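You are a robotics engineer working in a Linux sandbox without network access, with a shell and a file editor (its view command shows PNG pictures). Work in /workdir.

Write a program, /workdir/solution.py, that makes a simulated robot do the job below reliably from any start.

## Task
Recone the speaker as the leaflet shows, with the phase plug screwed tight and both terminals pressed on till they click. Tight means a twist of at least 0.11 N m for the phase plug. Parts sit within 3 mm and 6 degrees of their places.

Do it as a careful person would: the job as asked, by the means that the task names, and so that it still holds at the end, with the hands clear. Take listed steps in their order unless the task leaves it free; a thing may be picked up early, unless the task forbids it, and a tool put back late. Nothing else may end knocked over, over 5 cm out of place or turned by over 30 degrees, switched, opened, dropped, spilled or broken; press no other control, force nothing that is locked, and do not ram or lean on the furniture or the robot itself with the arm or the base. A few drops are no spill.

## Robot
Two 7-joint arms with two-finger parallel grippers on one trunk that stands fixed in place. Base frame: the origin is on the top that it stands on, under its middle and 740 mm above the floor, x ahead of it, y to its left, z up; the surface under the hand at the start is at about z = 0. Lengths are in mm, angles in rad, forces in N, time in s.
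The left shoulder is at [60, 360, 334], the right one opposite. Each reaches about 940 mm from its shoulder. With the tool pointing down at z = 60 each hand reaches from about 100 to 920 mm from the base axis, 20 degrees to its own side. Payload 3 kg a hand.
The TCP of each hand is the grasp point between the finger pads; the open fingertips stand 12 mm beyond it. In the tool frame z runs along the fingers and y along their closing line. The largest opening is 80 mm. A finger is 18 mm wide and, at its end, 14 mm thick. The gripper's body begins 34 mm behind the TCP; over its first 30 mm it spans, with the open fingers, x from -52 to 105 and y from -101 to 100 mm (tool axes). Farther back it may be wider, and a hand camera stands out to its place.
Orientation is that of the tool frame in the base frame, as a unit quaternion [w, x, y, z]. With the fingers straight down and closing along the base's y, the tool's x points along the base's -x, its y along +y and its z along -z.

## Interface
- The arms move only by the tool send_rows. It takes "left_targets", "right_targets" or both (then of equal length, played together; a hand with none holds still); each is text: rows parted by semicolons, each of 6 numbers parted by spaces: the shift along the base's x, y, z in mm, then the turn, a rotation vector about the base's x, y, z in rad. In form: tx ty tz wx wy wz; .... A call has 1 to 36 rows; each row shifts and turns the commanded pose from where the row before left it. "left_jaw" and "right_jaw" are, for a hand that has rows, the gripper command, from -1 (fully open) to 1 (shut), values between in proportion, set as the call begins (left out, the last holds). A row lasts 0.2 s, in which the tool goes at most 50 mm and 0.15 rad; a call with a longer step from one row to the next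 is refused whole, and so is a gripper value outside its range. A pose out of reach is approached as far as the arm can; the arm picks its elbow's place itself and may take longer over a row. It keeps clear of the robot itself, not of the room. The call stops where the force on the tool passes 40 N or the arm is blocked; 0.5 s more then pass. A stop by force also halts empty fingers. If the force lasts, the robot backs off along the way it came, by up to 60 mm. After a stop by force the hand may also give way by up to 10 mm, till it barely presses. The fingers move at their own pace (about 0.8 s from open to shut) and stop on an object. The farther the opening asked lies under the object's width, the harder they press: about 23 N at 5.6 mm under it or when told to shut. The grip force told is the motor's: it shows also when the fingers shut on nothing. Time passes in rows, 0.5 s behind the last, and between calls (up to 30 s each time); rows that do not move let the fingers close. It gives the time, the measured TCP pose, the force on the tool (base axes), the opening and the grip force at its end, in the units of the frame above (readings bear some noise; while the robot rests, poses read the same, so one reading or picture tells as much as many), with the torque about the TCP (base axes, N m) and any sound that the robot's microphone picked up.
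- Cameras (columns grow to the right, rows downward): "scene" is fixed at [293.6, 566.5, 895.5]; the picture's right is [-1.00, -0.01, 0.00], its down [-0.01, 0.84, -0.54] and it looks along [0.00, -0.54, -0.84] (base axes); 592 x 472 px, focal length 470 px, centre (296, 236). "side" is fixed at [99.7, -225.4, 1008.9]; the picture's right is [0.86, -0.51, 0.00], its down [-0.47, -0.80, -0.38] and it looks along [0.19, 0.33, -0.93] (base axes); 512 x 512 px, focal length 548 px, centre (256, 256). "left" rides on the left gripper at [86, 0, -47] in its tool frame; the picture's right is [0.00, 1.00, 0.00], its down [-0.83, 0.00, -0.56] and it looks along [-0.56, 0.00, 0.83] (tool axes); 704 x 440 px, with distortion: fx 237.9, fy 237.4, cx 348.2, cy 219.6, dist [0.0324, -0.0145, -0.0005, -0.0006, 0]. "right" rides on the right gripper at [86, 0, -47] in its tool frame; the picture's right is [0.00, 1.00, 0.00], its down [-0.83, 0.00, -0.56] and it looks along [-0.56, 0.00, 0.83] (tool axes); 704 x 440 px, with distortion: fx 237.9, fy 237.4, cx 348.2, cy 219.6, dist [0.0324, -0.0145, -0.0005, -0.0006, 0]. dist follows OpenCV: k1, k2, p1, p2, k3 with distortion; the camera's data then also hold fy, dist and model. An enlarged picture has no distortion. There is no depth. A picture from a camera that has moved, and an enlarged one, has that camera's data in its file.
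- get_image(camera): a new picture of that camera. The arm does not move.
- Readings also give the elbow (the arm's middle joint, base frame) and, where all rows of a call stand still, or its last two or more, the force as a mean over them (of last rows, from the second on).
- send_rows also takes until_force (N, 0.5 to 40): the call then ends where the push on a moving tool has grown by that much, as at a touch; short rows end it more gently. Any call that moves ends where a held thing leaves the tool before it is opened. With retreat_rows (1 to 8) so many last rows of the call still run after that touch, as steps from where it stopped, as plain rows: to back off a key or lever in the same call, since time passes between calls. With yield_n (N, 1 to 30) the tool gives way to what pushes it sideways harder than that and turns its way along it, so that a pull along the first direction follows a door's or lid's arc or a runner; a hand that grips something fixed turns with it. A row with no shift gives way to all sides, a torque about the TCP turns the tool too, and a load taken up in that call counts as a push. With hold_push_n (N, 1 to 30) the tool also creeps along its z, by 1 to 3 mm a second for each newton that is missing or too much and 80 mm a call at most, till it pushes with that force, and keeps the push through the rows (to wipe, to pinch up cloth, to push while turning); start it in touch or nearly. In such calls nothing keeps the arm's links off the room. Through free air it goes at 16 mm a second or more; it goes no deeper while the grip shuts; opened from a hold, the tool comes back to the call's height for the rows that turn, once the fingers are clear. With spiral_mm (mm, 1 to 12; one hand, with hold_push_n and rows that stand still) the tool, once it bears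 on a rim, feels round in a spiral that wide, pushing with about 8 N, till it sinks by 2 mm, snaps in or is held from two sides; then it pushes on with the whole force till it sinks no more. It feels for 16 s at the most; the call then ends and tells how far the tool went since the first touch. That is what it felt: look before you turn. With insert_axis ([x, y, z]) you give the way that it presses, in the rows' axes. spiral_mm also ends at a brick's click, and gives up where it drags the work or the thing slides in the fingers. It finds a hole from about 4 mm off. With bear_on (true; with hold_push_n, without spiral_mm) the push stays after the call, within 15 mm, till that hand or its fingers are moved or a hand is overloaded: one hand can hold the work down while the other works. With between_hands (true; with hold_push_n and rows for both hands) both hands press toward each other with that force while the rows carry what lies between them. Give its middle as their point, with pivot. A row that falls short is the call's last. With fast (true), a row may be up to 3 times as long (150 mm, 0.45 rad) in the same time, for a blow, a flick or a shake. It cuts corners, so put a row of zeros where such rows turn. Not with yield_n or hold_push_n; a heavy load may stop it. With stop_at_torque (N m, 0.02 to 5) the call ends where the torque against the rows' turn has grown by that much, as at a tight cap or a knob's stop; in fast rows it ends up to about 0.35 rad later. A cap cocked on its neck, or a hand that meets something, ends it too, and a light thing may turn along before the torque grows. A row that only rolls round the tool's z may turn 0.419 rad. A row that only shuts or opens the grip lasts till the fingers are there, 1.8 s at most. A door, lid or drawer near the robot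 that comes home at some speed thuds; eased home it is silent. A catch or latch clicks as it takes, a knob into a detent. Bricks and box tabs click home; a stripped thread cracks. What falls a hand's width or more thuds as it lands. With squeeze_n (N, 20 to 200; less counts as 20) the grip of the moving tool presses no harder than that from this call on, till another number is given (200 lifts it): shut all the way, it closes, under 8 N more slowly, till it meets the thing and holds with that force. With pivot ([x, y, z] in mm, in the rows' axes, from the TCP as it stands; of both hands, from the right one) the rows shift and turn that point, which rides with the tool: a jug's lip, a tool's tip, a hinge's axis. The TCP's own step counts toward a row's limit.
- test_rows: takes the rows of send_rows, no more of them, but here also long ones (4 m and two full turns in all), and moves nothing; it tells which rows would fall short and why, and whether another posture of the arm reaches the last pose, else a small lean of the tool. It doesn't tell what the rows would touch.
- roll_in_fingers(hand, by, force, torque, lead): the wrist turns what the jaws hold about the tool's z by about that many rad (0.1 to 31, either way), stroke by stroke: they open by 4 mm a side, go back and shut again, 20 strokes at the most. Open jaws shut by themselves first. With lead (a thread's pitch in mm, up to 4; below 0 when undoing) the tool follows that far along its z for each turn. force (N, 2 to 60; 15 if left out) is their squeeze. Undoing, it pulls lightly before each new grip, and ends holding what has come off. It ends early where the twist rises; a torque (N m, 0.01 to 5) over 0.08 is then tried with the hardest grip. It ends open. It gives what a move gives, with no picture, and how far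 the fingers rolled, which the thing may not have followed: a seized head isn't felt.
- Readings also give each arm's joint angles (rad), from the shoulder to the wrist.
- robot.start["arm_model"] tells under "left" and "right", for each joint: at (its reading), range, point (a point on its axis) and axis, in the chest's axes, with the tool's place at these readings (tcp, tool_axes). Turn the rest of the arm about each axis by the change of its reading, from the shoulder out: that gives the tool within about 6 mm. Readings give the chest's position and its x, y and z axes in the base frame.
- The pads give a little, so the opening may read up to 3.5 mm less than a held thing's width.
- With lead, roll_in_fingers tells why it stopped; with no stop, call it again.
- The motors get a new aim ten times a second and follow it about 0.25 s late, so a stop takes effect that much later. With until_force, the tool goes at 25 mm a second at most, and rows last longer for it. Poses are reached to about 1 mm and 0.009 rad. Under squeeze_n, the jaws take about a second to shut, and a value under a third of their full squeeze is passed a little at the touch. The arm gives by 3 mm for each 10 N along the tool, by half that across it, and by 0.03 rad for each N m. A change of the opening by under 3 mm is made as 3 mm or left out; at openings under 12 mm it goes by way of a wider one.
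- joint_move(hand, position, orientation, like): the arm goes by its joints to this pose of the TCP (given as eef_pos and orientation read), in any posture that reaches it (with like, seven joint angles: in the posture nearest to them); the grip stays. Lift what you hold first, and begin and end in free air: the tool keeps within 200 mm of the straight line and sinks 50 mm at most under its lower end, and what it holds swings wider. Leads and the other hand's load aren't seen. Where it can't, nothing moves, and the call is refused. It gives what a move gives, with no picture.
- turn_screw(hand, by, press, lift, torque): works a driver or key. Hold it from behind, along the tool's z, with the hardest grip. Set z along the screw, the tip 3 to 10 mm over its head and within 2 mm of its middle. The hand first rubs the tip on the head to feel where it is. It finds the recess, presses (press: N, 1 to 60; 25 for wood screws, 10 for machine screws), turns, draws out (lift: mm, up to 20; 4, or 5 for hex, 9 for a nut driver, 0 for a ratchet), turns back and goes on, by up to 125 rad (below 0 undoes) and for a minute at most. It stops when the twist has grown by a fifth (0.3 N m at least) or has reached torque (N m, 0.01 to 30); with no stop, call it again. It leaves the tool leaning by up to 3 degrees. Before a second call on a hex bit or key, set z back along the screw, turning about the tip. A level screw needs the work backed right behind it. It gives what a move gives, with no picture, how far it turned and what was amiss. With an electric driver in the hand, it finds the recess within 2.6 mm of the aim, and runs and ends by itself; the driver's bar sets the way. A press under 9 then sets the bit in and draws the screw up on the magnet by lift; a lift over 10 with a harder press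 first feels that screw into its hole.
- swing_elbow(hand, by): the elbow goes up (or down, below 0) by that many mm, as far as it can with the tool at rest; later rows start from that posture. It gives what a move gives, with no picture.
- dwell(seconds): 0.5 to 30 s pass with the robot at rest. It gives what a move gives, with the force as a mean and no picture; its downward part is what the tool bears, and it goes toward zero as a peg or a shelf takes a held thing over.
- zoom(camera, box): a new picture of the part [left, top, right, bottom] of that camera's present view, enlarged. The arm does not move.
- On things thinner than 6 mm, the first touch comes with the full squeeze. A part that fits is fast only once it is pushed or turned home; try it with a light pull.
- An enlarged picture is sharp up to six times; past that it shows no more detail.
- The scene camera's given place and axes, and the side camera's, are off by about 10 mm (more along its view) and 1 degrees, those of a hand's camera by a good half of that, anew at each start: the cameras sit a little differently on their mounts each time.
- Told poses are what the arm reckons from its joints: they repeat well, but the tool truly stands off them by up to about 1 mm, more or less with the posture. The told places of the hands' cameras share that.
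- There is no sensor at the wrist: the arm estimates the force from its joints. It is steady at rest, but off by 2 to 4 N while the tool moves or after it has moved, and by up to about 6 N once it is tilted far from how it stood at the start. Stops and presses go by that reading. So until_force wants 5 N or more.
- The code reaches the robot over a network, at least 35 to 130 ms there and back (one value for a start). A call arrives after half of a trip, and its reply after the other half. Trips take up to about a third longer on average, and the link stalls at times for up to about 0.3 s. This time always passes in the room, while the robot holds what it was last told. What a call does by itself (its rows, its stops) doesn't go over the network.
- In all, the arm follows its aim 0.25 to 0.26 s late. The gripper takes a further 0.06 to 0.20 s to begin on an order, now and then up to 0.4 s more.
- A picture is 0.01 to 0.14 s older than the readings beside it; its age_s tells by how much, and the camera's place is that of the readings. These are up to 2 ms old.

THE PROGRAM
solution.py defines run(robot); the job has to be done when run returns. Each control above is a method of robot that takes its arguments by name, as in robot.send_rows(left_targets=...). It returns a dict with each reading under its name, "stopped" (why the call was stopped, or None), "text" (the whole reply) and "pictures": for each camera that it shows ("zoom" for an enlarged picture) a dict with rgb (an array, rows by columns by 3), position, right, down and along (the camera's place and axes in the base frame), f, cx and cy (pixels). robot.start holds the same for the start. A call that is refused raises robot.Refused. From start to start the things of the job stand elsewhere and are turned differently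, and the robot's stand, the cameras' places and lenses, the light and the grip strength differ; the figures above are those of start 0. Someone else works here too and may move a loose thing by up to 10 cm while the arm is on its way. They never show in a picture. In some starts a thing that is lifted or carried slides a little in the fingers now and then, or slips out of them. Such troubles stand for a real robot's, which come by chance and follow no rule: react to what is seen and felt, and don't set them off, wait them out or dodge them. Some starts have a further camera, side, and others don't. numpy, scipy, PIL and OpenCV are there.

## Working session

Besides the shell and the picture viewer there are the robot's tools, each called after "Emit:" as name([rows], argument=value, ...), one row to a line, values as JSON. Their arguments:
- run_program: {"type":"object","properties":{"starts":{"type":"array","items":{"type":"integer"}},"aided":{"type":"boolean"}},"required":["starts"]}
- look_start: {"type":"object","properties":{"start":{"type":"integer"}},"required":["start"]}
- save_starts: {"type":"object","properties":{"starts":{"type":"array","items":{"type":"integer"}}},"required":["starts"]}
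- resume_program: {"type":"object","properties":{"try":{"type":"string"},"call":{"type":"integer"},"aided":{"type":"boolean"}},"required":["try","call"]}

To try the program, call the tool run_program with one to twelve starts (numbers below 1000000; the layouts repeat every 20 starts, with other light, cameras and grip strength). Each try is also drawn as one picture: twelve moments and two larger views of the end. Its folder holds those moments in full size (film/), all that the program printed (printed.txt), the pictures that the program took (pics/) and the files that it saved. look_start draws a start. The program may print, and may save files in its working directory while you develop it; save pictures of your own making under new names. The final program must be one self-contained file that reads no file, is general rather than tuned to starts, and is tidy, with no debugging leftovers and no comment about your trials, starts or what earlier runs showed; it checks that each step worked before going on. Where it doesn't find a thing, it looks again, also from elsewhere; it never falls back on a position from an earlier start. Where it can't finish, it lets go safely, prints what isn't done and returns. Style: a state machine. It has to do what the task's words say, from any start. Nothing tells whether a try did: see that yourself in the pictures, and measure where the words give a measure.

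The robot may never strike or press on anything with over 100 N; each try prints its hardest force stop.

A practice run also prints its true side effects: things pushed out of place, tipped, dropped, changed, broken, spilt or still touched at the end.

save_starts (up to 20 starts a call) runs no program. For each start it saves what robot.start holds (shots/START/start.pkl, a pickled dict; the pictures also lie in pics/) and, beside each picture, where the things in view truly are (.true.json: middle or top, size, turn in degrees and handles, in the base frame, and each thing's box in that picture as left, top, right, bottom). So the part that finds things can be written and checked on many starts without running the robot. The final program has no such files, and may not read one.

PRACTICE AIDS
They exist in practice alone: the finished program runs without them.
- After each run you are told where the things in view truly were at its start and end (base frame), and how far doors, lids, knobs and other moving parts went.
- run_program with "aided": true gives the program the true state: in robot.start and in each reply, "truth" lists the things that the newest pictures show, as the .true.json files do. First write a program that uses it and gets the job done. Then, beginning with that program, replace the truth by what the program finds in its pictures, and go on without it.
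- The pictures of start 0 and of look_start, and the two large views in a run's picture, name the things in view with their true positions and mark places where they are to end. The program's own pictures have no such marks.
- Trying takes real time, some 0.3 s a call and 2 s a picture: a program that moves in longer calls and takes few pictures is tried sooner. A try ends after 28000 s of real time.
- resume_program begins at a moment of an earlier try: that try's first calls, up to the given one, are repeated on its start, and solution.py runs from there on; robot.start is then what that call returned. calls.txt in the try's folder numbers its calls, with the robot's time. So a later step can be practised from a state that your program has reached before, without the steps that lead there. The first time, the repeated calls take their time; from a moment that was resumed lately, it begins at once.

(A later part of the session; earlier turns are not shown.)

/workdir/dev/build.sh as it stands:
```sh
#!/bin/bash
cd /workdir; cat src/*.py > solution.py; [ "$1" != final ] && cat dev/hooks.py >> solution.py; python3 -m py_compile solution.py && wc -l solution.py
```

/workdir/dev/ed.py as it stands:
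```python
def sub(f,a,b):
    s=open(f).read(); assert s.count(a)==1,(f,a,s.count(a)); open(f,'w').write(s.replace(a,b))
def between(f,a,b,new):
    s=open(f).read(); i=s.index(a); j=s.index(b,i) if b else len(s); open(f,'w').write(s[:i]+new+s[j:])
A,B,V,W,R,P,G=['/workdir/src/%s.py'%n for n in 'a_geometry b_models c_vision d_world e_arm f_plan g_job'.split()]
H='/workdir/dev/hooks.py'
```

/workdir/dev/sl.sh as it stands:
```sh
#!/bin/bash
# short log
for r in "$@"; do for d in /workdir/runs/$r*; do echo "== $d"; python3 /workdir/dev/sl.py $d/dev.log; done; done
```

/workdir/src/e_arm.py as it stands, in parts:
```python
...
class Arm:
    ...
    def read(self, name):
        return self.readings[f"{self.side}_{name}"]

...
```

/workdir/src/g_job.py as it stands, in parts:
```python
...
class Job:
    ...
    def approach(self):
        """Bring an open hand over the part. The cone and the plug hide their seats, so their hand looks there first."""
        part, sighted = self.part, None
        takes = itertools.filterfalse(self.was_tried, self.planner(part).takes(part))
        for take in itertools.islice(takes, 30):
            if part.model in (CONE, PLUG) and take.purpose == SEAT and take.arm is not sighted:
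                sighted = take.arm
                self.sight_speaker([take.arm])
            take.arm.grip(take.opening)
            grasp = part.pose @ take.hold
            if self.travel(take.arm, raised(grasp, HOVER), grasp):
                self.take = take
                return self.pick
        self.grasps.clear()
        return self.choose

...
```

```bash
cd /workdir && awk '/INSPECT t=661/,/SET_DOWN/' runs/036_start817/dev.log | cut -c1-120 | head -40 | awk 'NR<12||NR>26'; awk '/INSPECT t=394/,/SET_DOWN/' runs/036_start811/dev.log | cut -c1-220 | awk 'NR<9||NR>40'
```

```text
INSPECT t=661 cpu=60 red terminal 
    pic 93 l (161.5 -97.6 118.5 h-60 t2)
    pic 94 l (161.5 -97.6 118.5 h-60 t2)
  pin True red ter[ 170.4 -111.7    7.9] z[-59  80   0] q0.91 err[ 0.4 -0.7 -0.1] tilt90
APPROACH t=674 cpu=61 red terminal 
    no travel l (166.2 -106.0 61.7 h126 t48)
    no travel l (166.2 -106.0 61.9 h126 t42)
    no travel r (166.2 -106.0 61.7 h126 t48)
    no travel r (166.2 -106.0 61.9 h126 t42)
    no travel l (166.2 -106.0 61.7 h126 t48)
    no travel l (166.2 -106.0 61.9 h126 t42)
    no travel l (166.2 -106.0 61.9 h126 t42)
    no travel r (166.2 -106.0 61.7 h126 t48)
    no travel r (166.2 -106.0 61.9 h126 t42)
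PICK t=708 cpu=72 red terminal X left w15 o30
    pic 95 l (170.1 -112.6 60.2 h-54 t0)
  sees True red ter[ 170.4 -111.6    7.8] z[-59  81   0] q0.88 err[ 0.4 -0.6 -0.2] tilt90
    pic 96 l (170.3 -111.7 18.0 h-54 t0)
  sees True red ter[ 170.6 -111.5    7.8] z[-59  81   0] q0.74 err[ 0.6 -0.5 -0.2] tilt90
    pic 97 l (170.5 -110.8 67.3 h-54 t-0)
  hold True op 15.1 [-0.1  0.3  6.5] lean 90.0 red ter[ 170.8 -110.7   60.8] z[-57  82   0] q0.79 err[-0.2  0.3 -0.3] ti
SET_DOWN t=716 cpu=73 red terminal 
INSPECT t=394 cpu=48 phase plug 
    pic 71 r (208.0 285.1 146.8 h120 t2)
    pic 72 r (208.0 285.1 146.8 h120 t2)
  pin True phase p[202.3 297.8  36.5] z[  0   0 100] q0.77 err[-0.7 -0.2  0.5] tilt0
APPROACH t=409 cpu=49 phase plug 
    pic 73 r (296.8 51.4 153.2 h60 t2)
  speaker True [305.9  64.7   0.1] yaw 0.09 q0.50
    test fails r (202.3 297.8 130.0 h135 t0) (202.3 297.8 100.0 h135 t0) 26 right hand would fall short: row 15, 16 (row 15: the arm would meet the robot's body; short by 9.0 mm and 0.0 rad; another posture of the arm re
    test fails r (202.3 297.8 260.0 h-180 t0) (202.3 297.8 100.0 h-180 t0) 31 right hand would fall short: row 18, 19, 20 (row 18: the arm would meet the robot's body; short by 7.0 mm and 0.0 rad; another posture of the 
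    test fails r (202.3 297.8 260.0 h-180 t0) (202.3 297.8 100.0 h-180 t0) 31 right hand would fall short: row 18, 19, 20 (row 18: the arm would meet the robot's body; short by 7.0 mm and 0.0 rad; another posture of the 
    no travel r (202.3 297.8 100.0 h-180 t0)
PICK t=429 cpu=53 phase plug X right w25 o46
    pic 74 r (202.0 297.6 104.6 h120 t-20)
  sees True phase p[201.7 298.3  36.2] z[  0   0 100] q0.78 err[-1.3  0.3  0.2] tilt0
    pic 75 r (201.7 297.9 109.7 h120 t-20)
  hold True op 25.0 [ 6.9  0.2 19.1] lean 1.1 phase p[201.4 297.8  89.3] z[ -2  -1 100] q0.89 err[-0.6  0.8  0.3] tilt1
SET_DOWN t=437 cpu=53 phase plug 
```

```bash
cd /workdir && python3 - <<'E'
exec(open('dev/ed.py').read())
sub(G,"for take in itertools.islice(takes, 30):","for take in itertools.islice(takes, 80):")
E
for f in runs/03[0156]*/dev.log; do echo -n "$(echo $f | cut -c6-17) "; awk '/^PICK.*phase plug/{p=$6 substr($7,1,1)} /pin True phase/{match($0,/\[[^]]*\]/); s=substr($0,RSTART+1,RLENGTH-2); split(s,a," "); printf "(%d,%d,%d) ", a[1],a[2],a[3]} /^PICK.*phase plug/{printf "%s ", p} /left the tool/{printf "SLIP "}' $f; echo; done
```

```text
030_start400 (231,295,18) Xr (286,270,18) Tr (286,272,36) Sr 
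030_start401 (244,361,17) Xr (292,270,17) Tr (295,272,36) Sr 
030_start402 (253,298,36) Sr 
030_start403 (251,347,17) Xr (293,271,17) Tr (299,270,36) Sr 
030_start404 (259,368,17) Xr (296,268,18) Tr (294,271,36) Sr 
030_start405 (262,332,17) Xr (320,269,17) Tl (350,-153,36) Sl 
030_start406 (251,298,36) Sr 
030_start407 (252,297,36) Sr 
030_start408 (239,337,18) Xr (291,267,18) Tr (297,266,36) Sr 
030_start409 (259,297,36) Sr 
031_start410 (252,296,36) Sr 
031_start411 (201,297,36) Xr (260,269,36) Sr SLIP (270,262,36) Sr 
031_start412 (244,318,18) Xr (290,272,18) Tr (294,271,36) Sr 
031_start413 (258,220,17) Tr (287,155,36) Sr SLIP (288,155,36) Sr 
031_start414 (253,262,17) Xr (319,243,17) Tr (287,247,36) Sr 
031_start415 (204,266,17) Xr (253,212,17) Tr (267,211,36) Sr 
031_start416 (196,297,36) Xr (259,269,36) Sr 
031_start417 (254,298,36) Sr 
031_start418 (246,292,36) Sr 
031_start419 (245,193,36) Sr 
035_start708 (242,336,18) Xr (288,268,17) Tr (172,152,31) Sr 
036_start800 (231,294,18) Xr (289,270,17) Tr (293,271,36) Sr 
036_start808 (236,337,18) Xr (288,274,18) Tr (294,269,36) Sr 
036_start810 (253,297,36) Sr 
036_start811 (202,297,36) Xr (260,268,36) Sr 
036_start812 (247,316,17) Xr (290,267,17) Tr (291,269,36) Sr SLIP (290,270,36) Sr SLIP (291,268,36) Sr 
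036_start813 (258,219,17) Tr SLIP (271,200,17) Tr (289,158,36) Sr 
036_start814 (252,261,17) Xr (319,242,17) Tr (288,247,36) Sr 
036_start815 (207,264,17) Xr (258,210,18) Tr (262,213,36) Sr 
036_start816 (196,296,36) Xr (257,267,36) Sr 
036_start817 (251,298,36) Sr 
036_start818 (247,293,36) Sr 
036_start819 (246,192,36) Sr 
```

```bash
cd /workdir && dev/build.sh
```

```text
1953 solution.py
```

Emit:
run_program(starts=[901,902,903,904,905,906,907,909,913,915,911,916], aided=true)

```text
start 901: the program ran to its end; ended at 841 s after 534 calls; force stops 0; side effects: none; picture: runs/037_start901/film.png
truly, at the start (base frame, mm): voice coil middle [260.0, 228.0, 30.0], turned -90.0 degrees; yellow spider middle [414.0, -123.0, 11.0], turned -90.0 degrees; paper cone middle [367.0, 328.0, 20.0], turned -90.0 degrees; cork gasket middle [442.0, -239.0, 11.0], turned -90.0 degrees; cork gasket middle [388.0, -240.0, 11.0], turned -90.0 degrees; cork gasket middle [334.0, -240.0, 11.0], turned -90.0 degrees; cork gasket middle [280.0, -240.0, 11.0], turned -90.0 degrees; phase plug middle [246.0, 360.0, 18.0], turned 76.0 degrees; red terminal middle [241.0, -145.0, 13.0], turned 179.0 degrees; black terminal middle [169.0, -210.0, 8.0], turned 104.0 degrees; recone leaflet middle [607.0, 15.0, 133.0], turned -92.0 degrees; cream parts tray middle [354.0, -186.0, 7.0], turned -90.0 degrees; speaker basket middle [340.0, 65.0, 43.0], turned -90.0 degrees; green parts tray middle [345.0, 310.0, 9.0], turned -90.0 degrees
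truly, at the end (base frame, mm): voice coil middle [357.0, 64.0, 37.0], turned -110.0 degrees; yellow spider middle [357.0, 65.0, 50.0], turned -100.0 degrees; paper cone middle [357.0, 65.0, 71.0], turned -100.0 degrees; cork gasket middle [285.0, 66.0, 88.0], turned 90.0 degrees; cork gasket middle [429.0, 65.0, 88.0], turned -90.0 degrees; cork gasket middle [357.0, 137.0, 88.0], turned 0.0 degrees; cork gasket middle [356.0, -7.0, 88.0], turned 180.0 degrees; phase plug middle [356.0, 65.0, 82.0], turned -36.0 degrees; red terminal middle [245.0, 45.0, 44.0], turned -91.0 degrees; black terminal middle [245.0, 85.0, 44.0], turned 141.0 degrees; red grille cloth middle [436.0, 557.0, 21.0], its own corners [[453.0, 646.0, 1.0], [517.0, 550.0, 1.0], [337.0, 503.0, 1.0], [367.0, 551.0, 37.0]], 23% lying open; green parts tray middle [345.0, 310.0, 9.0], turned -90.0 degrees; cream parts tray middle [354.0, -186.0, 7.0], turned -90.0 degrees

start 902: the program ran to its end; ended at 760 s after 473 calls; force stops 0; side effects: none; picture: runs/037_start902/film.png
truly, at the start (base frame, mm): voice coil middle [260.0, 228.0, 30.0], turned -90.0 degrees; yellow spider middle [422.0, -112.0, 11.0], turned -88.0 degrees; paper cone middle [367.0, 328.0, 20.0], turned -90.0 degrees; cork gasket middle [453.0, -227.0, 11.0], turned -88.0 degrees; cork gasket middle [399.0, -229.0, 11.0], turned -88.0 degrees; cork gasket middle [345.0, -230.0, 11.0], turned -88.0 degrees; cork gasket middle [291.0, -232.0, 11.0], turned -88.0 degrees; phase plug middle [253.0, 298.0, 36.0], turned -90.0 degrees; red terminal middle [281.0, -70.0, 13.0], turned -13.0 degrees; black terminal middle [202.0, -141.0, 8.0], turned -25.0 degrees; recone leaflet middle [605.0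, 79.0, 133.0], turned -90.0 degrees; cream parts tray middle [363.0, -176.0, 7.0], turned -88.0 degrees; speaker basket middle [340.0, 65.0, 43.0], turned -90.0 degrees; green parts tray middle [345.0, 310.0, 9.0], turned -90.0 degrees
truly, at the end (base frame, mm): voice coil middle [357.0, 64.0, 37.0], turned -110.0 degrees; yellow spider middle [356.0, 65.0, 50.0], turned -98.0 degrees; paper cone middle [357.0, 65.0, 71.0], turned -102.0 degrees; cork gasket middle [285.0, 66.0, 88.0], turned 89.0 degrees; cork gasket middle [429.0, 64.0, 88.0], turned -91.0 degrees; cork gasket middle [355.0, -7.0, 88.0], turned 179.0 degrees; cork gasket middle [357.0, 137.0, 88.0], turned -1.0 degrees; phase plug middle [356.0, 65.0, 82.0], turned -127.0 degrees; red terminal middle [245.0, 46.0, 44.0], turned -31.0 degrees; black terminal middle [246.0, 86.0, 44.0], turned -141.0 degrees; red grille cloth middle [436.0, 557.0, 21.0], its own corners [[453.0, 646.0, 1.0], [517.0, 550.0, 1.0], [337.0, 503.0, 1.0], [367.0, 551.0, 37.0]], 23% lying open; green parts tray middle [345.0, 310.0, 9.0], turned -90.0 degrees; cream parts tray middle [363.0, -176.0, 7.0], turned -88.0 degrees; recone leaflet middle [605.0, 79.0, 133.0], turned -90.0 degrees

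start 903: the program ran to its end; ended at 847 s after 499 calls; force stops 0; side effects: none; picture: runs/037_start903/film.png
truly, at the start (base frame, mm): voice coil middle [259.0, 222.0, 30.0], turned -90.0 degrees; yellow spider middle [405.0, -128.0, 11.0], turned -90.0 degrees; paper cone middle [380.0, 262.0, 20.0], turned 4.0 degrees; cork gasket middle [433.0, -244.0, 11.0], turned -90.0 degrees; cork gasket middle [379.0, -244.0, 11.0], turned -90.0 degrees; cork gasket middle [325.0, -244.0, 11.0], turned -90.0 degrees; cork gasket middle [271.0, -244.0, 11.0], turned -90.0 degrees; phase plug middle [252.0, 347.0, 18.0], turned 66.0 degrees; red terminal middle [184.0, -175.0, 8.0], turned -106.0 degrees; black terminal middle [261.0, -155.0, 13.0], turned -113.0 degrees; recone leaflet middle [611.0, 77.0, 133.0], turned -89.0 degrees; cream parts tray middle [345.0, -190.0, 7.0], turned -90.0 degrees; speaker basket middle [340.0, 65.0, 43.0], turned -90.0 degrees; green parts tray middle [344.0, 304.0, 9.0], turned -90.0 degrees
truly, at the end (base frame, mm): voice coil middle [357.0, 65.0, 37.0], turned -110.0 degrees; yellow spider middle [357.0, 64.0, 50.0], turned -80.0 degrees; paper cone middle [356.0, 65.0, 71.0], turned -3.0 degrees; cork gasket middle [283.0, 65.0, 88.0], turned 90.0 degrees; cork gasket middle [427.0, 65.0, 88.0], turned -90.0 degrees; cork gasket middle [356.0, 137.0, 88.0], turned 0.0 degrees; cork gasket middle [355.0, -7.0, 88.0], turned 180.0 degrees; phase plug middle [357.0, 65.0, 82.0], turned -35.0 degrees; red terminal middle [246.0, 45.0, 44.0], turned -53.0 degrees; black terminal middle [246.0, 85.0, 44.0], turned -130.0 degrees; red grille cloth middle [436.0, 557.0, 21.0], its own corners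 [[453.0, 646.0, 1.0], [517.0, 549.0, 1.0], [337.0, 503.0, 1.0], [368.0, 551.0, 37.0]], 23% lying open; green parts tray middle [344.0, 304.0, 9.0], turned -90.0 degrees; cream parts tray middle [345.0, -190.0, 7.0], turned -90.0 degrees; recone leaflet middle [611.0, 77.0, 133.0], turned -89.0 degrees

start 904: the program ran to its end; ended at 917 s after 565 calls; force stops 0; side effects: none; picture: runs/037_start904/film.png
truly, at the start (base frame, mm): voice coil middle [260.0, 228.0, 30.0], turned -90.0 degrees; yellow spider middle [407.0, -120.0, 11.0], turned -90.0 degrees; paper cone middle [367.0, 328.0, 20.0], turned -90.0 degrees; cork gasket middle [434.0, -236.0, 11.0], turned -90.0 degrees; cork gasket middle [380.0, -236.0, 11.0], turned -90.0 degrees; cork gasket middle [326.0, -236.0, 11.0], turned -90.0 degrees; cork gasket middle [273.0, -234.0, 11.0], turned 89.0 degrees; phase plug middle [259.0, 370.0, 18.0], turned -49.0 degrees; red terminal middle [125.0, -106.0, 8.0], turned 109.0 degrees; black terminal middle [113.0, -144.0, 8.0], turned 13.0 degrees; recone leaflet middle [601.0, 53.0, 133.0], turned -87.0 degrees; cream parts tray middle [347.0, -182.0, 7.0], turned -90.0 degrees; green parts tray middle [345.0, 310.0, 9.0], turned -90.0 degrees; speaker basket middle [340.0, 65.0, 43.0], turned -90.0 degrees; red grille cloth middle [436.0, 557.0, 21.0], its own corners [[453.0, 646.0, 1.0], [517.0, 550.0, 1.0], [337.0, 503.0, 1.0], [367.0, 551.0, 37.0]], 23% lying open
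truly, at the end (base frame, mm): voice coil middle [357.0, 66.0, 37.0], turned -110.0 degrees; yellow spider middle [357.0, 66.0, 50.0], turned -101.0 degrees; paper cone middle [356.0, 65.0, 71.0], turned -84.0 degrees; cork gasket middle [285.0, 65.0, 88.0], turned 91.0 degrees; cork gasket middle [428.0, 64.0, 88.0], turned -90.0 degrees; cork gasket middle [357.0, 137.0, 88.0], turned 0.0 degrees; cork gasket middle [358.0, -7.0, 88.0], turned 180.0 degrees; phase plug middle [357.0, 65.0, 82.0], turned -94.0 degrees; red terminal middle [246.0, 45.0, 44.0], turned 111.0 degrees; black terminal middle [246.0, 85.0, 44.0], turned -93.0 degrees; red grille cloth middle [436.0, 557.0, 21.0], its own corners [[453.0, 646.0, 1.0], [517.0, 550.0, 1.0], [337.0, 503.0, 1.0], [367.0, 551.0, 37.0]], 23% lying open; green parts tray middle [345.0, 310.0, 9.0], turned -90.0 degrees; cream parts tray middle [347.0, -182.0, 7.0], turned -90.0 degrees

start 905: the program ran to its end; ended at 826 s after 498 calls; force stops 0; side effects: none; picture: runs/037_start905/film.png
truly, at the start (base frame, mm): voice coil middle [260.0, 228.0, 30.0], turned -90.0 degrees; yellow spider middle [421.0, -133.0, 11.0], turned -91.0 degrees; paper cone middle [367.0, 328.0, 20.0], turned -90.0 degrees; cork gasket middle [447.0, -249.0, 11.0], turned -91.0 degrees; cork gasket middle [393.0, -248.0, 11.0], turned -91.0 degrees; cork gasket middle [339.0, -247.0, 11.0], turned -91.0 degrees; cork gasket middle [285.0, -246.0, 11.0], turned -91.0 degrees; phase plug middle [266.0, 335.0, 18.0], turned 29.0 degrees; red terminal middle [252.0, -163.0, 13.0], turned 75.0 degrees; black terminal middle [175.0, -133.0, 8.0], turned 67.0 degrees; recone leaflet middle [610.0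, 75.0, 133.0], turned -90.0 degrees; green parts tray middle [345.0, 310.0, 9.0], turned -90.0 degrees; cream parts tray middle [360.0, -194.0, 7.0], turned -91.0 degrees; speaker basket middle [340.0, 65.0, 43.0], turned -90.0 degrees; red grille cloth middle [436.0, 557.0, 21.0], its own corners [[453.0, 646.0, 1.0], [517.0, 549.0, 1.0], [337.0, 503.0, 1.0], [368.0, 551.0, 37.0]], 23% lying open
truly, at the end (base frame, mm): voice coil middle [357.0, 66.0, 37.0], turned -107.0 degrees; yellow spider middle [357.0, 65.0, 50.0], turned -71.0 degrees; paper cone middle [357.0, 66.0, 71.0], turned -100.0 degrees; cork gasket middle [285.0, 67.0, 88.0], turned 90.0 degrees; cork gasket middle [357.0, -7.0, 88.0], turned 180.0 degrees; cork gasket middle [430.0, 64.0, 88.0], turned -91.0 degrees; cork gasket middle [357.0, 137.0, 88.0], turned 0.0 degrees; phase plug middle [357.0, 66.0, 82.0], turned 37.0 degrees; red terminal middle [246.0, 46.0, 44.0], turned -36.0 degrees; black terminal middle [246.0, 86.0, 44.0], turned 117.0 degrees; red grille cloth middle [436.0, 557.0, 21.0], its own corners [[453.0, 646.0, 1.0], [517.0, 549.0, 1.0], [337.0, 503.0, 1.0], [368.0, 551.0, 37.0]], 23% lying open; green parts tray middle [345.0, 310.0, 9.0], turned -90.0 degrees; cream parts tray middle [360.0, -194.0, 7.0], turned -91.0 degrees

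start 906: the program ran to its end; ended at 940 s after 563 calls; force stops 0; side effects: none; picture: runs/037_start906/film.png
truly, at the start (base frame, mm): voice coil middle [260.0, 228.0, 30.0], turned -90.0 degrees; yellow spider middle [405.0, -110.0, 11.0], turned -88.0 degrees; paper cone middle [367.0, 328.0, 20.0], turned -90.0 degrees; cork gasket middle [437.0, -225.0, 11.0], turned -88.0 degrees; cork gasket middle [383.0, -227.0, 11.0], turned -88.0 degrees; cork gasket middle [329.0, -229.0, 11.0], turned -88.0 degrees; cork gasket middle [275.0, -231.0, 11.0], turned -88.0 degrees; phase plug middle [253.0, 298.0, 36.0], turned -90.0 degrees; red terminal middle [157.0, -116.0, 8.0], turned -16.0 degrees; black terminal middle [134.0, -210.0, 8.0], turned -123.0 degrees; green parts tray middle [345.0, 310.0, 9.0], turned -90.0 degrees; recone leaflet middle [602.0, 43.0, 133.0], turned -88.0 degrees; cream parts tray middle [347.0, -174.0, 7.0], turned -88.0 degrees; speaker basket middle [340.0, 65.0, 43.0], turned -90.0 degrees; red grille cloth middle [436.0, 557.0, 21.0], its own corners [[453.0, 646.0, 1.0], [517.0, 550.0, 1.0], [337.0, 503.0, 1.0], [367.0, 551.0, 37.0]], 23% lying open
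truly, at the end (base frame, mm): voice coil middle [356.0, 64.0, 37.0], turned -111.0 degrees; yellow spider middle [357.0, 64.0, 50.0], turned -98.0 degrees; paper cone middle [356.0, 64.0, 71.0], turned -99.0 degrees; cork gasket middle [428.0, 63.0, 88.0], turned -90.0 degrees; cork gasket middle [355.0, -8.0, 88.0], turned 178.0 degrees; cork gasket middle [357.0, 136.0, 88.0], turned -1.0 degrees; cork gasket middle [284.0, 66.0, 88.0], turned 89.0 degrees; phase plug middle [357.0, 64.0, 82.0], turned -81.0 degrees; red terminal middle [245.0, 47.0, 44.0], turned -34.0 degrees; black terminal middle [246.0, 87.0, 44.0], turned -155.0 degrees; red grille cloth middle [436.0, 557.0, 21.0], its own corners [[453.0, 646.0, 1.0], [517.0, 550.0, 1.0], [337.0, 503.0, 1.0], [367.0, 551.0, 37.0]], 23% lying open; green parts tray middle [345.0, 310.0, 9.0], turned -90.0 degrees; cream parts tray middle [347.0, -174.0, 7.0], turned -88.0 degrees

start 907: the program ran to its end; ended at 776 s after 493 calls; force stops 0; side effects: none; picture: runs/037_start907/film.png
truly, at the start (base frame, mm): voice coil middle [260.0, 228.0, 30.0], turned -90.0 degrees; yellow spider middle [429.0, -126.0, 11.0], turned -94.0 degrees; paper cone middle [367.0, 328.0, 20.0], turned -90.0 degrees; cork gasket middle [449.0, -244.0, 11.0], turned -94.0 degrees; cork gasket middle [395.0, -240.0, 11.0], turned -94.0 degrees; cork gasket middle [341.0, -236.0, 11.0], turned -94.0 degrees; cork gasket middle [287.0, -233.0, 11.0], turned -94.0 degrees; phase plug middle [253.0, 298.0, 36.0], turned -90.0 degrees; red terminal middle [132.0, -152.0, 8.0], turned 78.0 degrees; black terminal middle [170.0, -210.0, 8.0], turned -131.0 degrees; recone leaflet middle [610.0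, 75.0, 133.0], turned -90.0 degrees; cream parts tray middle [365.0, -184.0, 7.0], turned -94.0 degrees
truly, at the end (base frame, mm): voice coil middle [356.0, 65.0, 37.0], turned -110.0 degrees; yellow spider middle [356.0, 65.0, 50.0], turned -84.0 degrees; paper cone middle [357.0, 65.0, 71.0], turned -90.0 degrees; cork gasket middle [356.0, -8.0, 88.0], turned 180.0 degrees; cork gasket middle [285.0, 65.0, 88.0], turned 90.0 degrees; cork gasket middle [358.0, 137.0, 88.0], turned -1.0 degrees; cork gasket middle [428.0, 64.0, 88.0], turned -91.0 degrees; phase plug middle [357.0, 65.0, 82.0], turned -77.0 degrees; red terminal middle [246.0, 45.0, 44.0], turned 29.0 degrees; black terminal middle [246.0, 85.0, 44.0], turned -116.0 degrees; red grille cloth middle [436.0, 557.0, 21.0], its own corners [[453.0, 646.0, 1.0], [517.0, 549.0, 1.0], [337.0, 503.0, 1.0], [368.0, 551.0, 37.0]], 23% lying open; green parts tray middle [345.0, 310.0, 9.0], turned -90.0 degrees; cream parts tray middle [365.0, -184.0, 7.0], turned -94.0 degrees

start 909: the program ran to its end; ended at 870 s after 517 calls; force stops 0; side effects: none; picture: runs/037_start909/film.png
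truly, at the start (base frame, mm): voice coil middle [269.0, 228.0, 30.0], turned -87.0 degrees; yellow spider middle [415.0, -130.0, 11.0], turned -90.0 degrees; paper cone middle [371.0, 333.0, 20.0], turned -87.0 degrees; cork gasket middle [442.0, -246.0, 11.0], turned -90.0 degrees; cork gasket middle [388.0, -245.0, 11.0], turned -90.0 degrees; cork gasket middle [334.0, -245.0, 11.0], turned -90.0 degrees; cork gasket middle [252.0, -256.0, 11.0], turned 105.0 degrees; phase plug middle [259.0, 297.0, 36.0], turned -87.0 degrees; red terminal middle [115.0, -112.0, 8.0], turned 99.0 degrees; black terminal middle [247.0, -97.0, 13.0], turned -144.0 degrees; recone leaflet middle [600.0, 32.0, 133.0], turned -90.0 degrees; cream parts tray middle [355.0, -191.0, 7.0], turned -90.0 degrees; green parts tray middle [350.0, 314.0, 9.0], turned -87.0 degrees; speaker basket middle [340.0, 65.0, 43.0], turned -90.0 degrees; red grille cloth middle [436.0, 557.0, 21.0], its own corners [[453.0, 646.0, 1.0], [517.0, 549.0, 1.0], [337.0, 503.0, 1.0], [368.0, 551.0, 37.0]], 23% lying open
truly, at the end (base frame, mm): voice coil middle [356.0, 65.0, 37.0], turned -108.0 degrees; yellow spider middle [356.0, 64.0, 50.0], turned -81.0 degrees; paper cone middle [356.0, 65.0, 71.0], turned -88.0 degrees; cork gasket middle [356.0, -7.0, 88.0], turned 179.0 degrees; cork gasket middle [429.0, 64.0, 88.0], turned -91.0 degrees; cork gasket middle [359.0, 137.0, 88.0], turned -1.0 degrees; cork gasket middle [284.0, 65.0, 88.0], turned 89.0 degrees; phase plug middle [357.0, 65.0, 82.0], turned -108.0 degrees; red terminal middle [246.0, 46.0, 44.0], turned -30.0 degrees; black terminal middle [246.0, 86.0, 44.0], turned -137.0 degrees; red grille cloth middle [436.0, 557.0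, 21.0], its own corners [[453.0, 646.0, 1.0], [517.0, 549.0, 1.0], [337.0, 503.0, 1.0], [368.0, 551.0, 37.0]], 23% lying open; green parts tray middle [350.0, 314.0, 9.0], turned -87.0 degrees; cream parts tray middle [355.0, -191.0, 7.0], turned -90.0 degrees

start 913: the program ran to its end; ended at 839 s after 532 calls; force stops 0; side effects: none; picture: runs/037_start913/film.png
truly, at the start (base frame, mm): voice coil middle [250.0, 117.0, 30.0], turned -90.0 degrees; yellow spider middle [294.0, -218.0, 11.0], turned 0.0 degrees; paper cone middle [357.0, 216.0, 20.0], turned -90.0 degrees; cork gasket middle [446.0, -249.0, 11.0], turned 85.0 degrees; cork gasket middle [379.0, -344.0, 11.0], turned -90.0 degrees; cork gasket middle [325.0, -344.0, 11.0], turned -90.0 degrees; cork gasket middle [271.0, -344.0, 11.0], turned -90.0 degrees; phase plug middle [259.0, 220.0, 18.0], turned 3.0 degrees; red terminal middle [211.0, -207.0, 8.0], turned -179.0 degrees; black terminal middle [174.0, -278.0, 8.0], turned -79.0 degrees; recone leaflet middle [609.0, 14.0, 133.0], turned -90.0 degrees; speaker basket middle [341.0, -35.0, 43.0], turned -90.0 degrees; green parts tray middle [335.0, 198.0, 9.0], turned -90.0 degrees; cream parts tray middle [345.0, -290.0, 7.0], turned -90.0 degrees; red grille cloth middle [436.0, 457.0, 21.0], its own corners [[453.0, 546.0, 1.0], [517.0, 450.0, 1.0], [337.0, 403.0, 1.0], [367.0, 451.0, 37.0]], 23% lying open
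truly, at the end (base frame, mm): voice coil middle [357.0, -35.0, 37.0], turned -121.0 degrees; yellow spider middle [357.0, -35.0, 50.0], turned 20.0 degrees; paper cone middle [357.0, -36.0, 71.0], turned -99.0 degrees; cork gasket middle [284.0, -35.0, 88.0], turned 90.0 degrees; cork gasket middle [357.0, -108.0, 88.0], turned -180.0 degrees; cork gasket middle [356.0, 36.0, 88.0], turned 0.0 degrees; cork gasket middle [429.0, -35.0, 88.0], turned -90.0 degrees; phase plug middle [357.0, -34.0, 82.0], turned -127.0 degrees; red terminal middle [246.0, -55.0, 44.0], turned 96.0 degrees; black terminal middle [245.0, -15.0, 44.0], turned -135.0 degrees; red grille cloth middle [436.0, 457.0, 21.0], its own corners [[453.0, 546.0, 1.0], [517.0, 450.0, 1.0], [337.0, 403.0, 1.0], [367.0, 451.0, 37.0]], 23% lying open; cream parts tray middle [345.0, -290.0, 7.0], turned -90.0 degrees

start 915: the program ran to its end; ended at 940 s after 568 calls; force stops 0; side effects: none; picture: runs/037_start915/film.png
truly, at the start (base frame, mm): voice coil middle [224.0, 171.0, 30.0], turned -84.0 degrees; yellow spider middle [369.0, -169.0, 11.0], turned -94.0 degrees; paper cone middle [321.0, 281.0, 20.0], turned -84.0 degrees; cork gasket middle [389.0, -286.0, 11.0], turned -94.0 degrees; cork gasket middle [335.0, -283.0, 11.0], turned -94.0 degrees; cork gasket middle [281.0, -279.0, 11.0], turned -94.0 degrees; cork gasket middle [227.0, -275.0, 11.0], turned -94.0 degrees; phase plug middle [204.0, 266.0, 18.0], turned 67.0 degrees; red terminal middle [140.0, -152.0, 8.0], turned 106.0 degrees; black terminal middle [41.0, -138.0, 8.0], turned 51.0 degrees; recone leaflet middle [561.0, 25.0, 133.0], turned -91.0 degrees; cream parts tray middle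 [305.0, -226.0, 7.0], turned -94.0 degrees
truly, at the end (base frame, mm): voice coil middle [307.0, 16.0, 37.0], turned -103.0 degrees; yellow spider middle [306.0, 16.0, 50.0], turned -112.0 degrees; paper cone middle [308.0, 16.0, 71.0], turned -104.0 degrees; cork gasket middle [379.0, 19.0, 88.0], turned -88.0 degrees; cork gasket middle [309.0, -55.0, 88.0], turned -179.0 degrees; cork gasket middle [234.0, 14.0, 88.0], turned 92.0 degrees; cork gasket middle [305.0, 88.0, 88.0], turned 2.0 degrees; phase plug middle [307.0, 16.0, 82.0], turned -75.0 degrees; red terminal middle [196.0, -7.0, 44.0], turned -73.0 degrees; black terminal middle [195.0, 33.0, 44.0], turned -117.0 degrees; red grille cloth middle [386.0, 507.0, 21.0], its own corners [[403.0, 596.0, 1.0], [467.0, 499.0, 1.0], [287.0, 453.0, 1.0], [318.0, 501.0, 37.0]], 23% lying open; cream parts tray middle [305.0, -226.0, 7.0], turned -94.0 degrees

start 911: the program ran to its end; ended at 1012 s after 695 calls; force stops 0; side effects: none; picture: runs/037_start911/film.png
truly, at the start (base frame, mm): voice coil middle [210.0, 228.0, 30.0], turned -90.0 degrees; yellow spider middle [372.0, -123.0, 11.0], turned -95.0 degrees; paper cone middle [317.0, 328.0, 20.0], turned -90.0 degrees; cork gasket middle [390.0, -241.0, 11.0], turned -95.0 degrees; cork gasket middle [336.0, -236.0, 11.0], turned -95.0 degrees; cork gasket middle [282.0, -231.0, 11.0], turned -95.0 degrees; cork gasket middle [228.0, -227.0, 11.0], turned -95.0 degrees; phase plug middle [203.0, 298.0, 36.0], turned -90.0 degrees; red terminal middle [122.0, -103.0, 8.0], turned -26.0 degrees; black terminal middle [149.0, -138.0, 8.0], turned 175.0 degrees; recone leaflet middle [560.0, 75.0, 133.0],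 turned -90.0 degrees; cream parts tray middle [307.0, -180.0, 7.0], turned -95.0 degrees; speaker basket middle [290.0, 65.0, 43.0], turned -90.0 degrees; green parts tray middle [295.0, 310.0, 9.0], turned -90.0 degrees
truly, at the end (base frame, mm): voice coil middle [306.0, 64.0, 37.0], turned -111.0 degrees; yellow spider middle [306.0, 64.0, 50.0], turned -87.0 degrees; paper cone middle [307.0, 64.0, 71.0], turned -112.0 degrees; cork gasket middle [378.0, 62.0, 88.0], turned -92.0 degrees; cork gasket middle [308.0, 136.0, 88.0], turned -1.0 degrees; cork gasket middle [235.0, 66.0, 88.0], turned 88.0 degrees; cork gasket middle [304.0, -8.0, 88.0], turned 178.0 degrees; phase plug middle [307.0, 64.0, 82.0], turned -170.0 degrees; red terminal middle [195.0, 47.0, 44.0], turned -69.0 degrees; black terminal middle [196.0, 87.0, 44.0], turned 18.0 degrees; red grille cloth middle [386.0, 557.0, 21.0], its own corners [[403.0, 646.0, 1.0], [467.0, 549.0, 1.0], [287.0, 503.0, 1.0], [318.0, 551.0, 37.0]], 23% lying open; green parts tray middle [295.0, 310.0, 9.0], turned -90.0 degrees; recone leaflet middle [560.0, 75.0, 133.0], turned -90.0 degrees; cream parts tray middle [307.0, -180.0, 7.0], turned -95.0 degrees

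start 916: the program ran to its end; ended at 841 s after 512 calls; force stops 0; side effects: none; picture: runs/037_start916/film.png
truly, at the start (base frame, mm): voice coil middle [208.0, 227.0, 30.0], turned -87.0 degrees; yellow spider middle [358.0, -121.0, 11.0], turned -94.0 degrees; paper cone middle [345.0, 277.0, 20.0], turned 1.0 degrees; cork gasket middle [379.0, -239.0, 11.0], turned -94.0 degrees; cork gasket middle [325.0, -235.0, 11.0], turned -94.0 degrees; cork gasket middle [271.0, -232.0, 11.0], turned -94.0 degrees; cork gasket middle [217.0, -228.0, 11.0], turned -94.0 degrees; phase plug middle [197.0, 296.0, 36.0], turned -87.0 degrees; red terminal middle [202.0, -95.0, 13.0], turned 168.0 degrees; black terminal middle [126.0, -115.0, 8.0], turned 72.0 degrees; recone leaflet middle [553.0, 58.0, 133.0], turned -93.0 degrees; cream parts tray middle [294.0, -179.0, 7.0], turned -94.0 degrees; green parts tray middle [288.0, 314.0, 9.0], turned -87.0 degrees; speaker basket middle [290.0, 65.0, 43.0], turned -90.0 degrees; red grille cloth middle [386.0, 557.0, 21.0], its own corners [[403.0, 646.0, 1.0], [467.0, 549.0, 1.0], [287.0, 503.0, 1.0], [318.0, 551.0, 37.0]], 23% lying open
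truly, at the end (base frame, mm): voice coil middle [307.0, 65.0, 37.0], turned -108.0 degrees; yellow spider middle [307.0, 65.0, 50.0], turned -94.0 degrees; paper cone middle [307.0, 65.0, 71.0], turned 1.0 degrees; cork gasket middle [379.0, 66.0, 88.0], turned -90.0 degrees; cork gasket middle [306.0, -7.0, 88.0], turned 180.0 degrees; cork gasket middle [234.0, 65.0, 88.0], turned 89.0 degrees; cork gasket middle [307.0, 137.0, 88.0], turned -1.0 degrees; phase plug middle [307.0, 65.0, 82.0], turned 177.0 degrees; red terminal middle [196.0, 45.0, 44.0], turned -20.0 degrees; black terminal middle [196.0, 85.0, 44.0], turned -160.0 degrees; red grille cloth middle [386.0, 557.0, 21.0], its own corners [[403.0, 646.0, 1.0], [467.0, 549.0, 1.0], [287.0, 503.0, 1.0], [318.0, 551.0, 37.0]], 23% lying open; green parts tray middle [288.0, 314.0, 9.0], turned -87.0 degrees
```

```bash
cd /workdir && dev/sl.sh 037 | sed 's/== \/workdir\/runs\///; s/ down rel//g; s/REVIEW ok ok ok ok FINISH/./; s/@[0-9]*//g' | paste - - | cut -c1-380; grep -c "leant\|Traceback" runs/03[67]*/dev.log | grep -v ":0"; cat runs/03[67]*/printed.txt | head
```

```text
037_start901	vc R / s R / c R | L ; L ; L ; R / pp Xr ; Tr down<7~14?> rel ; Sr ca[-0.3] scr[-4.7!] / bt Tl ; Sr ca[-1.1] pr[-2.5!] / rt Xl ; Tl ; Sl ca[-0.5] pr[-1.3!] .
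037_start902	vc R / s R / c R | L ; L ; L ; R / pp Sr ca[-0.1] scr[-4.2!] / bt Xl ; Tl ; Sr ca[-1.0] pr[-2.2!] / rt Tl ; Sl ca[-0.6] pr[-1.8!] .
037_start903	vc R / s R / c R | L ; L ; L ; R / pp<5~0?> Xr ; Tr down~ rel ; Sr ca[0.1] scr[-5.0!] / bt Tl ; Sr ca[-0.3] pr[-2.2!] / rt Tl ; Sl ca[0.1] pr[-1.9!] .
037_start904	vc R / s R / c R | L ; L ; L ; R / pp Xr ; Tr ; Sr ca[-0.5] scr[-6.1!] / bt Xl NO-sees / rt Tl down {0.0 stopped in row 11 (left hand): the held thing left the tool; the commanded pose is now}~ NO-hold rel SEARCH ; Xl ; Tl ; Sl ca[-0.4] pr[-1.4!] / bt Xl ; Tl ; Sr ca[-0.4] pr[-1.8!] .
037_start905	vc R / s R / c R | L ; R ; L ; Sr NO-sees ; R / pp Xr ; Tl ; Sl ca[-1.0] scr[-6.2!] / bt Tl ; Sl ca[-0.1] pr[-1.5!] / rt Tl ; Sl ca[-0.0] pr[-1.0!] .
037_start906	vc NO-pin SEARCH ; R / s R / c R | L ; R ; L ; L / pp Sr c<12~0?> down<13~0?> rel ;<12~0?> HUNT<12~0?> ; Sr ca[0.4] scr[-5.3!] / bt Xl ; Tl ; Sr ca[-0.5] pr[-1.6!] / rt Xl ; Tl ; Sl ca[-0.1] pr[-1.5!] .
037_start907	vc R / s R / c R | Sl ; L ; L ; R ; R / pp<1~8?> Sr ca[0.2] scr[-6.0!] / bt Xl ; Tl ; Sr ca[-0.6] pr[-2.0!] / rt Tl ; Sl ca[-0.4] pr[-1.5!] .
037_start909	vc R / s R / c R | L ; Xl ; Sr NO-sees rel ; L ; R ; R / pp Sr ca[-0.1] scr[-3.1!] / bt Xl ; Tl ; Sr ca[-0.5] pr[-1.5!] / rt Tl ; Sl ca[-0.4] pr[-1.4!] .
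037_start911	vc R / s R / c R | Sl ca[20.4]a[21.1]a[20.6]a[21.1]a[20.4]a[20.3] ; L ; L ; Sl NO-sees ; L ; R / pp<4~32?> Xr ; Sr ca[-0.0] scr[-4.7!] / bt Tl down {0.0 stopped in row 27 (left hand): the held thing left the tool; the commanded pose is now}~ NO-hold rel SEARCH ; Tl ; Tl ; Sr ca[-0.8] pr[-1.8!] / rt Xl ; Tl ; Sl ca[-0.4] pr[-1.5!] .
037_start913	vc SEARCH<1~6?> ; R / s L / c R | L ; R ; L ; R / pp Tr ; Sr ca[-0.1] scr[-5.9!] / bt Xl ; Tr ; Sr ca[0.1] pr[-1.2!] / rt Xl ; Tl ; Sl ca[-0.2] pr[-1.4!] .
037_start915	vc R / s L / c R | L ; L ; L ; L / pp Xr ; Tr ; Sr {0.0 stopped in row 4 (right hand): the held thing left the tool; the commanded pose is now} rel SEARCH ; Tr ; Sr ca[-0.1] scr[-5.4!] / bt<6~0?> Xl ; Tl ; Sl ca[-0.3] pr[-1.6!] / rt Tl ; Sl ca[-0.4] pr[-1.6!] .
037_start916	vc R / s R / c R | L ; L ; L ; L / pp<4~16?> Xr ; Sr ca[0.1] scr[-4.3!] / bt Tl ; Sr ca[-0.5] pr[-1.8!] / rt Xl ; Tl ; Sl ca[-0.5] pr[-1.7!] .
runs/036_start818/dev.log:1
```

```bash
cd /workdir && grep -B5 -A2 "leant\|Traceback" runs/036_start818/dev.log | cut -c1-260; echo ======; awk '/^PICK.*phase plug/{n++} n==1' runs/037_start906/dev.log | cut -c1-130 | awk '/no travel/{c++; if(c>2 && c%12!=1) next} {print}' | head -42
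```

```text
    pic 96 r (124.8 -85.2 69.0 h-66 t-24)
  hold True op 15.0 [-2.1  0.5 10.4] lean 90.0 red ter[127.7 -90.7  60.4] z[-40  92   0] q0.83 err[0.7 1.3 0.4] tilt90
SET_DOWN t=659 cpu=62 red terminal 
    pic 97 r (387.2 -147.0 52.1 h30 t54)
  hold True op 15.0 [-0.8  0.   8.1] lean 15.2 red ter[ 381.9 -150.1   46.7] z[-18 -19  96] q0.90 err[ 0.9 -0.1  2.7] tilt12
    ! send_rows (388.0 -146.2 24.4 h30 t54) F [1.3, -1.4, -1.0] op 15.0 stopped in row 11 (right hand): touch ['the right wrist leant on something, up to 9 N', "stopped in row 11 (right hand): the force on the tool changed by as much as was asked; the commande
RELEASE t=675 cpu=63 red terminal 
INSPECT t=678 cpu=63 red terminal 
======
PICK t=456 cpu=59 phase plug S right w25 o46
    pic 78 r (252.1 298.0 100.2 h90 t-0)
  sees True phase p[252.4 298.6  36.3] z[  0   0 100] q0.74 err[-0.6  0.6  0.3] tilt0
    pic 79 r (252.1 298.5 59.3 h90 t0)
  sees True phase p[251.9 298.8  36.3] z[  0   0 100] q0.79 err[-1.1  0.8  0.3] tilt0
    pic 80 r (252.6 298.1 106.8 h90 t0)
  hold True op 25.2 [-0.7  0.5 20.5] lean 0.7 phase p[252.1 298.7  86.3] z[ -1   0 100] q0.79 err[-0.9  0.7 -0.7] tilt1
CARRY t=466 cpu=59 phase plug 
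    no travel r (356.4 64.9 152.5 h60 t-0)
    no travel r (356.2 64.9 152.5 h50 t-0)
SET_DOWN t=466 cpu=62 phase plug 
    no travel r (290.1 269.2 87.2 h60 t0)
    pic 81 r (252.6 298.1 106.8 h90 t0)
  hold True op 25.2 [-0.8  0.6 20.5] lean 0.7 phase p[252.  298.8  86.3] z[ -1   0 100] q0.79 err[-1.   0.8 -0.7] tilt1
    pic 82 r (252.6 298.1 106.8 h90 t0)
  hold True op 25.2 [-0.8  0.6 20.6] lean 0.7 phase p[252.  298.8  86.2] z[ -1   0 100] q0.77 err[-1.   0.8 -0.8] tilt1
    pic 83 r (252.6 298.1 106.8 h90 t0)
  hold True op 25.2 [-0.8  0.6 20.5] lean 0.6 phase p[252.  298.8  86.3] z[ -1   0 100] q0.79 err[-1.   0.8 -0.7] tilt1
    pic 84 r (252.6 298.1 106.8 h90 t0)
  hold True op 25.2 [-0.8  0.6 20.5] lean 0.6 phase p[252.  298.8  86.3] z[ -1   0 100] q0.79 err[-1.   0.8 -0.7] tilt1
    pic 85 r (252.6 298.1 106.8 h90 t0)
  hold True op 25.2 [-0.8  0.6 20.5] lean 0.6 phase p[252.  298.8  86.3] z[ -1   0 100] q0.79 err[-1.   0.8 -0.7] tilt1
    pic 86 r (252.6 298.1 106.8 h90 t0)
  hold True op 25.2 [-0.8  0.6 20.5] lean 0.6 phase p[252.  298.8  86.2] z[ -1   0 100] q0.78 err[-1.   0.8 -0.8] tilt1
    pic 87 r (252.6 298.1 106.8 h90 t0)
  hold True op 25.2 [-0.8  0.6 20.6] lean 0.6 phase p[252.  298.9  86.2] z[ -1   0 100] q0.77 err[-1.   0.9 -0.8] tilt1
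    pic 88 r (252.6 298.1 106.8 h90 t0)
  hold True op 25.2 [-0.8  0.6 20.5] lean 0.6 phase p[252.  298.8  86.3] z[ -1   0 100] q0.79 err[-1.   0.8 -0.7] tilt1
    pic 89 r (252.6 298.1 106.8 h90 t0)
  hold True op 25.2 [-0.8  0.6 20.6] lean 0.7 phase p[252.  298.9  86.2] z[ -1   0 100] q0.78 err[-1.   0.9 -0.8] tilt1
    pic 90 r (252.6 298.1 106.8 h90 t0)
  hold True op 25.2 [-0.8  0.6 20.6] lean 0.6 phase p[252.  298.8  86.2] z[ -1   0 100] q0.78 err[-1.   0.8 -0.8] tilt1
    pic 91 r (252.6 298.1 106.8 h90 t0)
  hold True op 25.2 [-0.8  0.6 20.5] lean 0.6 phase p[252.  298.8  86.3] z[ -1   0 100] q0.79 err[-1.   0.8 -0.7] tilt1
    pic 92 r (252.6 298.1 106.8 h90 t0)
  hold True op 25.2 [-0.8  0.6 20.6] lean 0.6 phase p[252.  298.8  86.2] z[ -1   0 100] q0.78 err[-1.   0.8 -0.8] tilt1
    no travel r (252.7 298.1 86.8 h90 t-0)
    pic 93 r (252.6 298.1 106.8 h90 t0)
  hold True op 25.2 [-0.8  0.6 20.5] lean 0.6 phase p[252.  298.8  86.3] z[ -1   0 100] q0.79 err[-1.   0.8 -0.7] tilt1
RELEASE t=480 cpu=68 phase plug 
INSPECT t=484 cpu=68 phase plug 
    no travel r (289.0 269.6 162.0 h140 t-6)
```

```bash
cd /workdir && awk '/^PICK.*gasket/{n++} n==1' runs/037_start911/dev.log | cut -c1-170 | head -24; echo =====;  awk '/^PICK.*gasket/{n++} n==1' runs/037_start907/dev.log | cut -c1-170 | head -12
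```

```text
PICK t=240 cpu=29 gasket S left w10 o27
    pic 41 l (393.0 -203.5 69.3 h-67 t0)
  sees True gasket[ 399.6 -243.1   11.1] z[  0   0 100] q0.86 err[-0.5 -1.2  0.1] tilt0
    pic 42 l (394.3 -203.3 29.1 h-67 t-0)
  sees True gasket[ 399.2 -242.9   11.1] z[  0   0 100] q0.85 err[-0.9 -1.   0.1] tilt0
    pic 43 l (392.8 -203.7 76.6 h-68 t-0)
  hold True op 10.1 [-38.6  -9.7  12.4] lean 0.3 gasket[ 398.5 -243.    64.2] z[  0   0 100] q0.73 err[-0.6 -0.   0.3] tilt0
CARRY t=247 cpu=30 gasket 
ALIGN t=253 cpu=30 gasket 
    pic 44 l (379.8 102.0 123.2 h-62 t0)
  hold True op 9.9 [-33.7  -8.3  11.6] lean 0.2 gasket[388.5  68.4 111.4] z[  0   0 100] q0.58 err[-1.7 -0.   1.4] tilt0
  speaker True [306.9  64.6  -0. ] yaw 0.01 q0.38
    pic 45 l (381.9 98.4 113.3 h-65 t-0)
  hold True op 9.9 [-33.5  -8.1  11.3] lean 0.2 gasket[389.   64.7 102. ] z[  0   0 100] q0.67 err[-2.2  0.6  2. ] tilt0
  speaker True [306.7  64.6   0.1] yaw -0.00 q0.34
  aligned [ 0.1  0.2 -0.1 -3.8  1.1  2.3]
INSERT t=258 cpu=31 gasket 
    ! send_rows (382.3 97.5 101.4 h-65 t-0) F [-0.7, -1.3, 0.8] op 9.9 stopped in row 4 (left hand): touch ["stopped in row 4 (left hand): the force on the tool changed b
    ! send_rows (382.4 97.3 101.7 h-65 t0) F [-1.0, -1.4, 2.5] op 9.9 stopped in row 2 (left hand): touch ["stopped in row 2 (left hand): the force on the tool changed by
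    ! send_rows (382.5 97.2 101.7 h-65 t0) F [-1.1, -1.2, 2.6] op 9.9 stopped in row 2 (left hand): touch ["stopped in row 2 (left hand): the force on the tool changed by
    ! send_rows (382.5 97.1 101.5 h-65 t-0) F [-2.5, -0.9, 1.6] op 9.9 stopped in row 2 (left hand): touch ["stopped in row 2 (left hand): the force on the tool changed b
  left 20.4 F [-1.7, -1.2, -1.3] off [ 0.5 -1.4] False
ALIGN t=267 cpu=31 gasket 
    pic 46 l (382.5 97.0 119.9 h-65 t0)
=====
PICK t=212 cpu=28 gasket S left w10 o27
    pic 41 l (402.8 -239.3 68.9 h-94 t-0)
  sees True gasket[ 405.8 -234.2   11. ] z[  0   0 100] q0.66 err[-1.3 -6.9  0. ] tilt0
INSPECT t=212 cpu=28 gasket 
    pic 42 l (287.3 -217.1 122.2 h-60 t2)
    pic 43 l (287.3 -217.1 122.2 h-60 t2)
  pin True gasket[ 296.7 -233.7   10.9] z[  0   0 100] q0.81 err[-0.5 -0.  -0.1] tilt0
APPROACH t=216 cpu=29 gasket 
```

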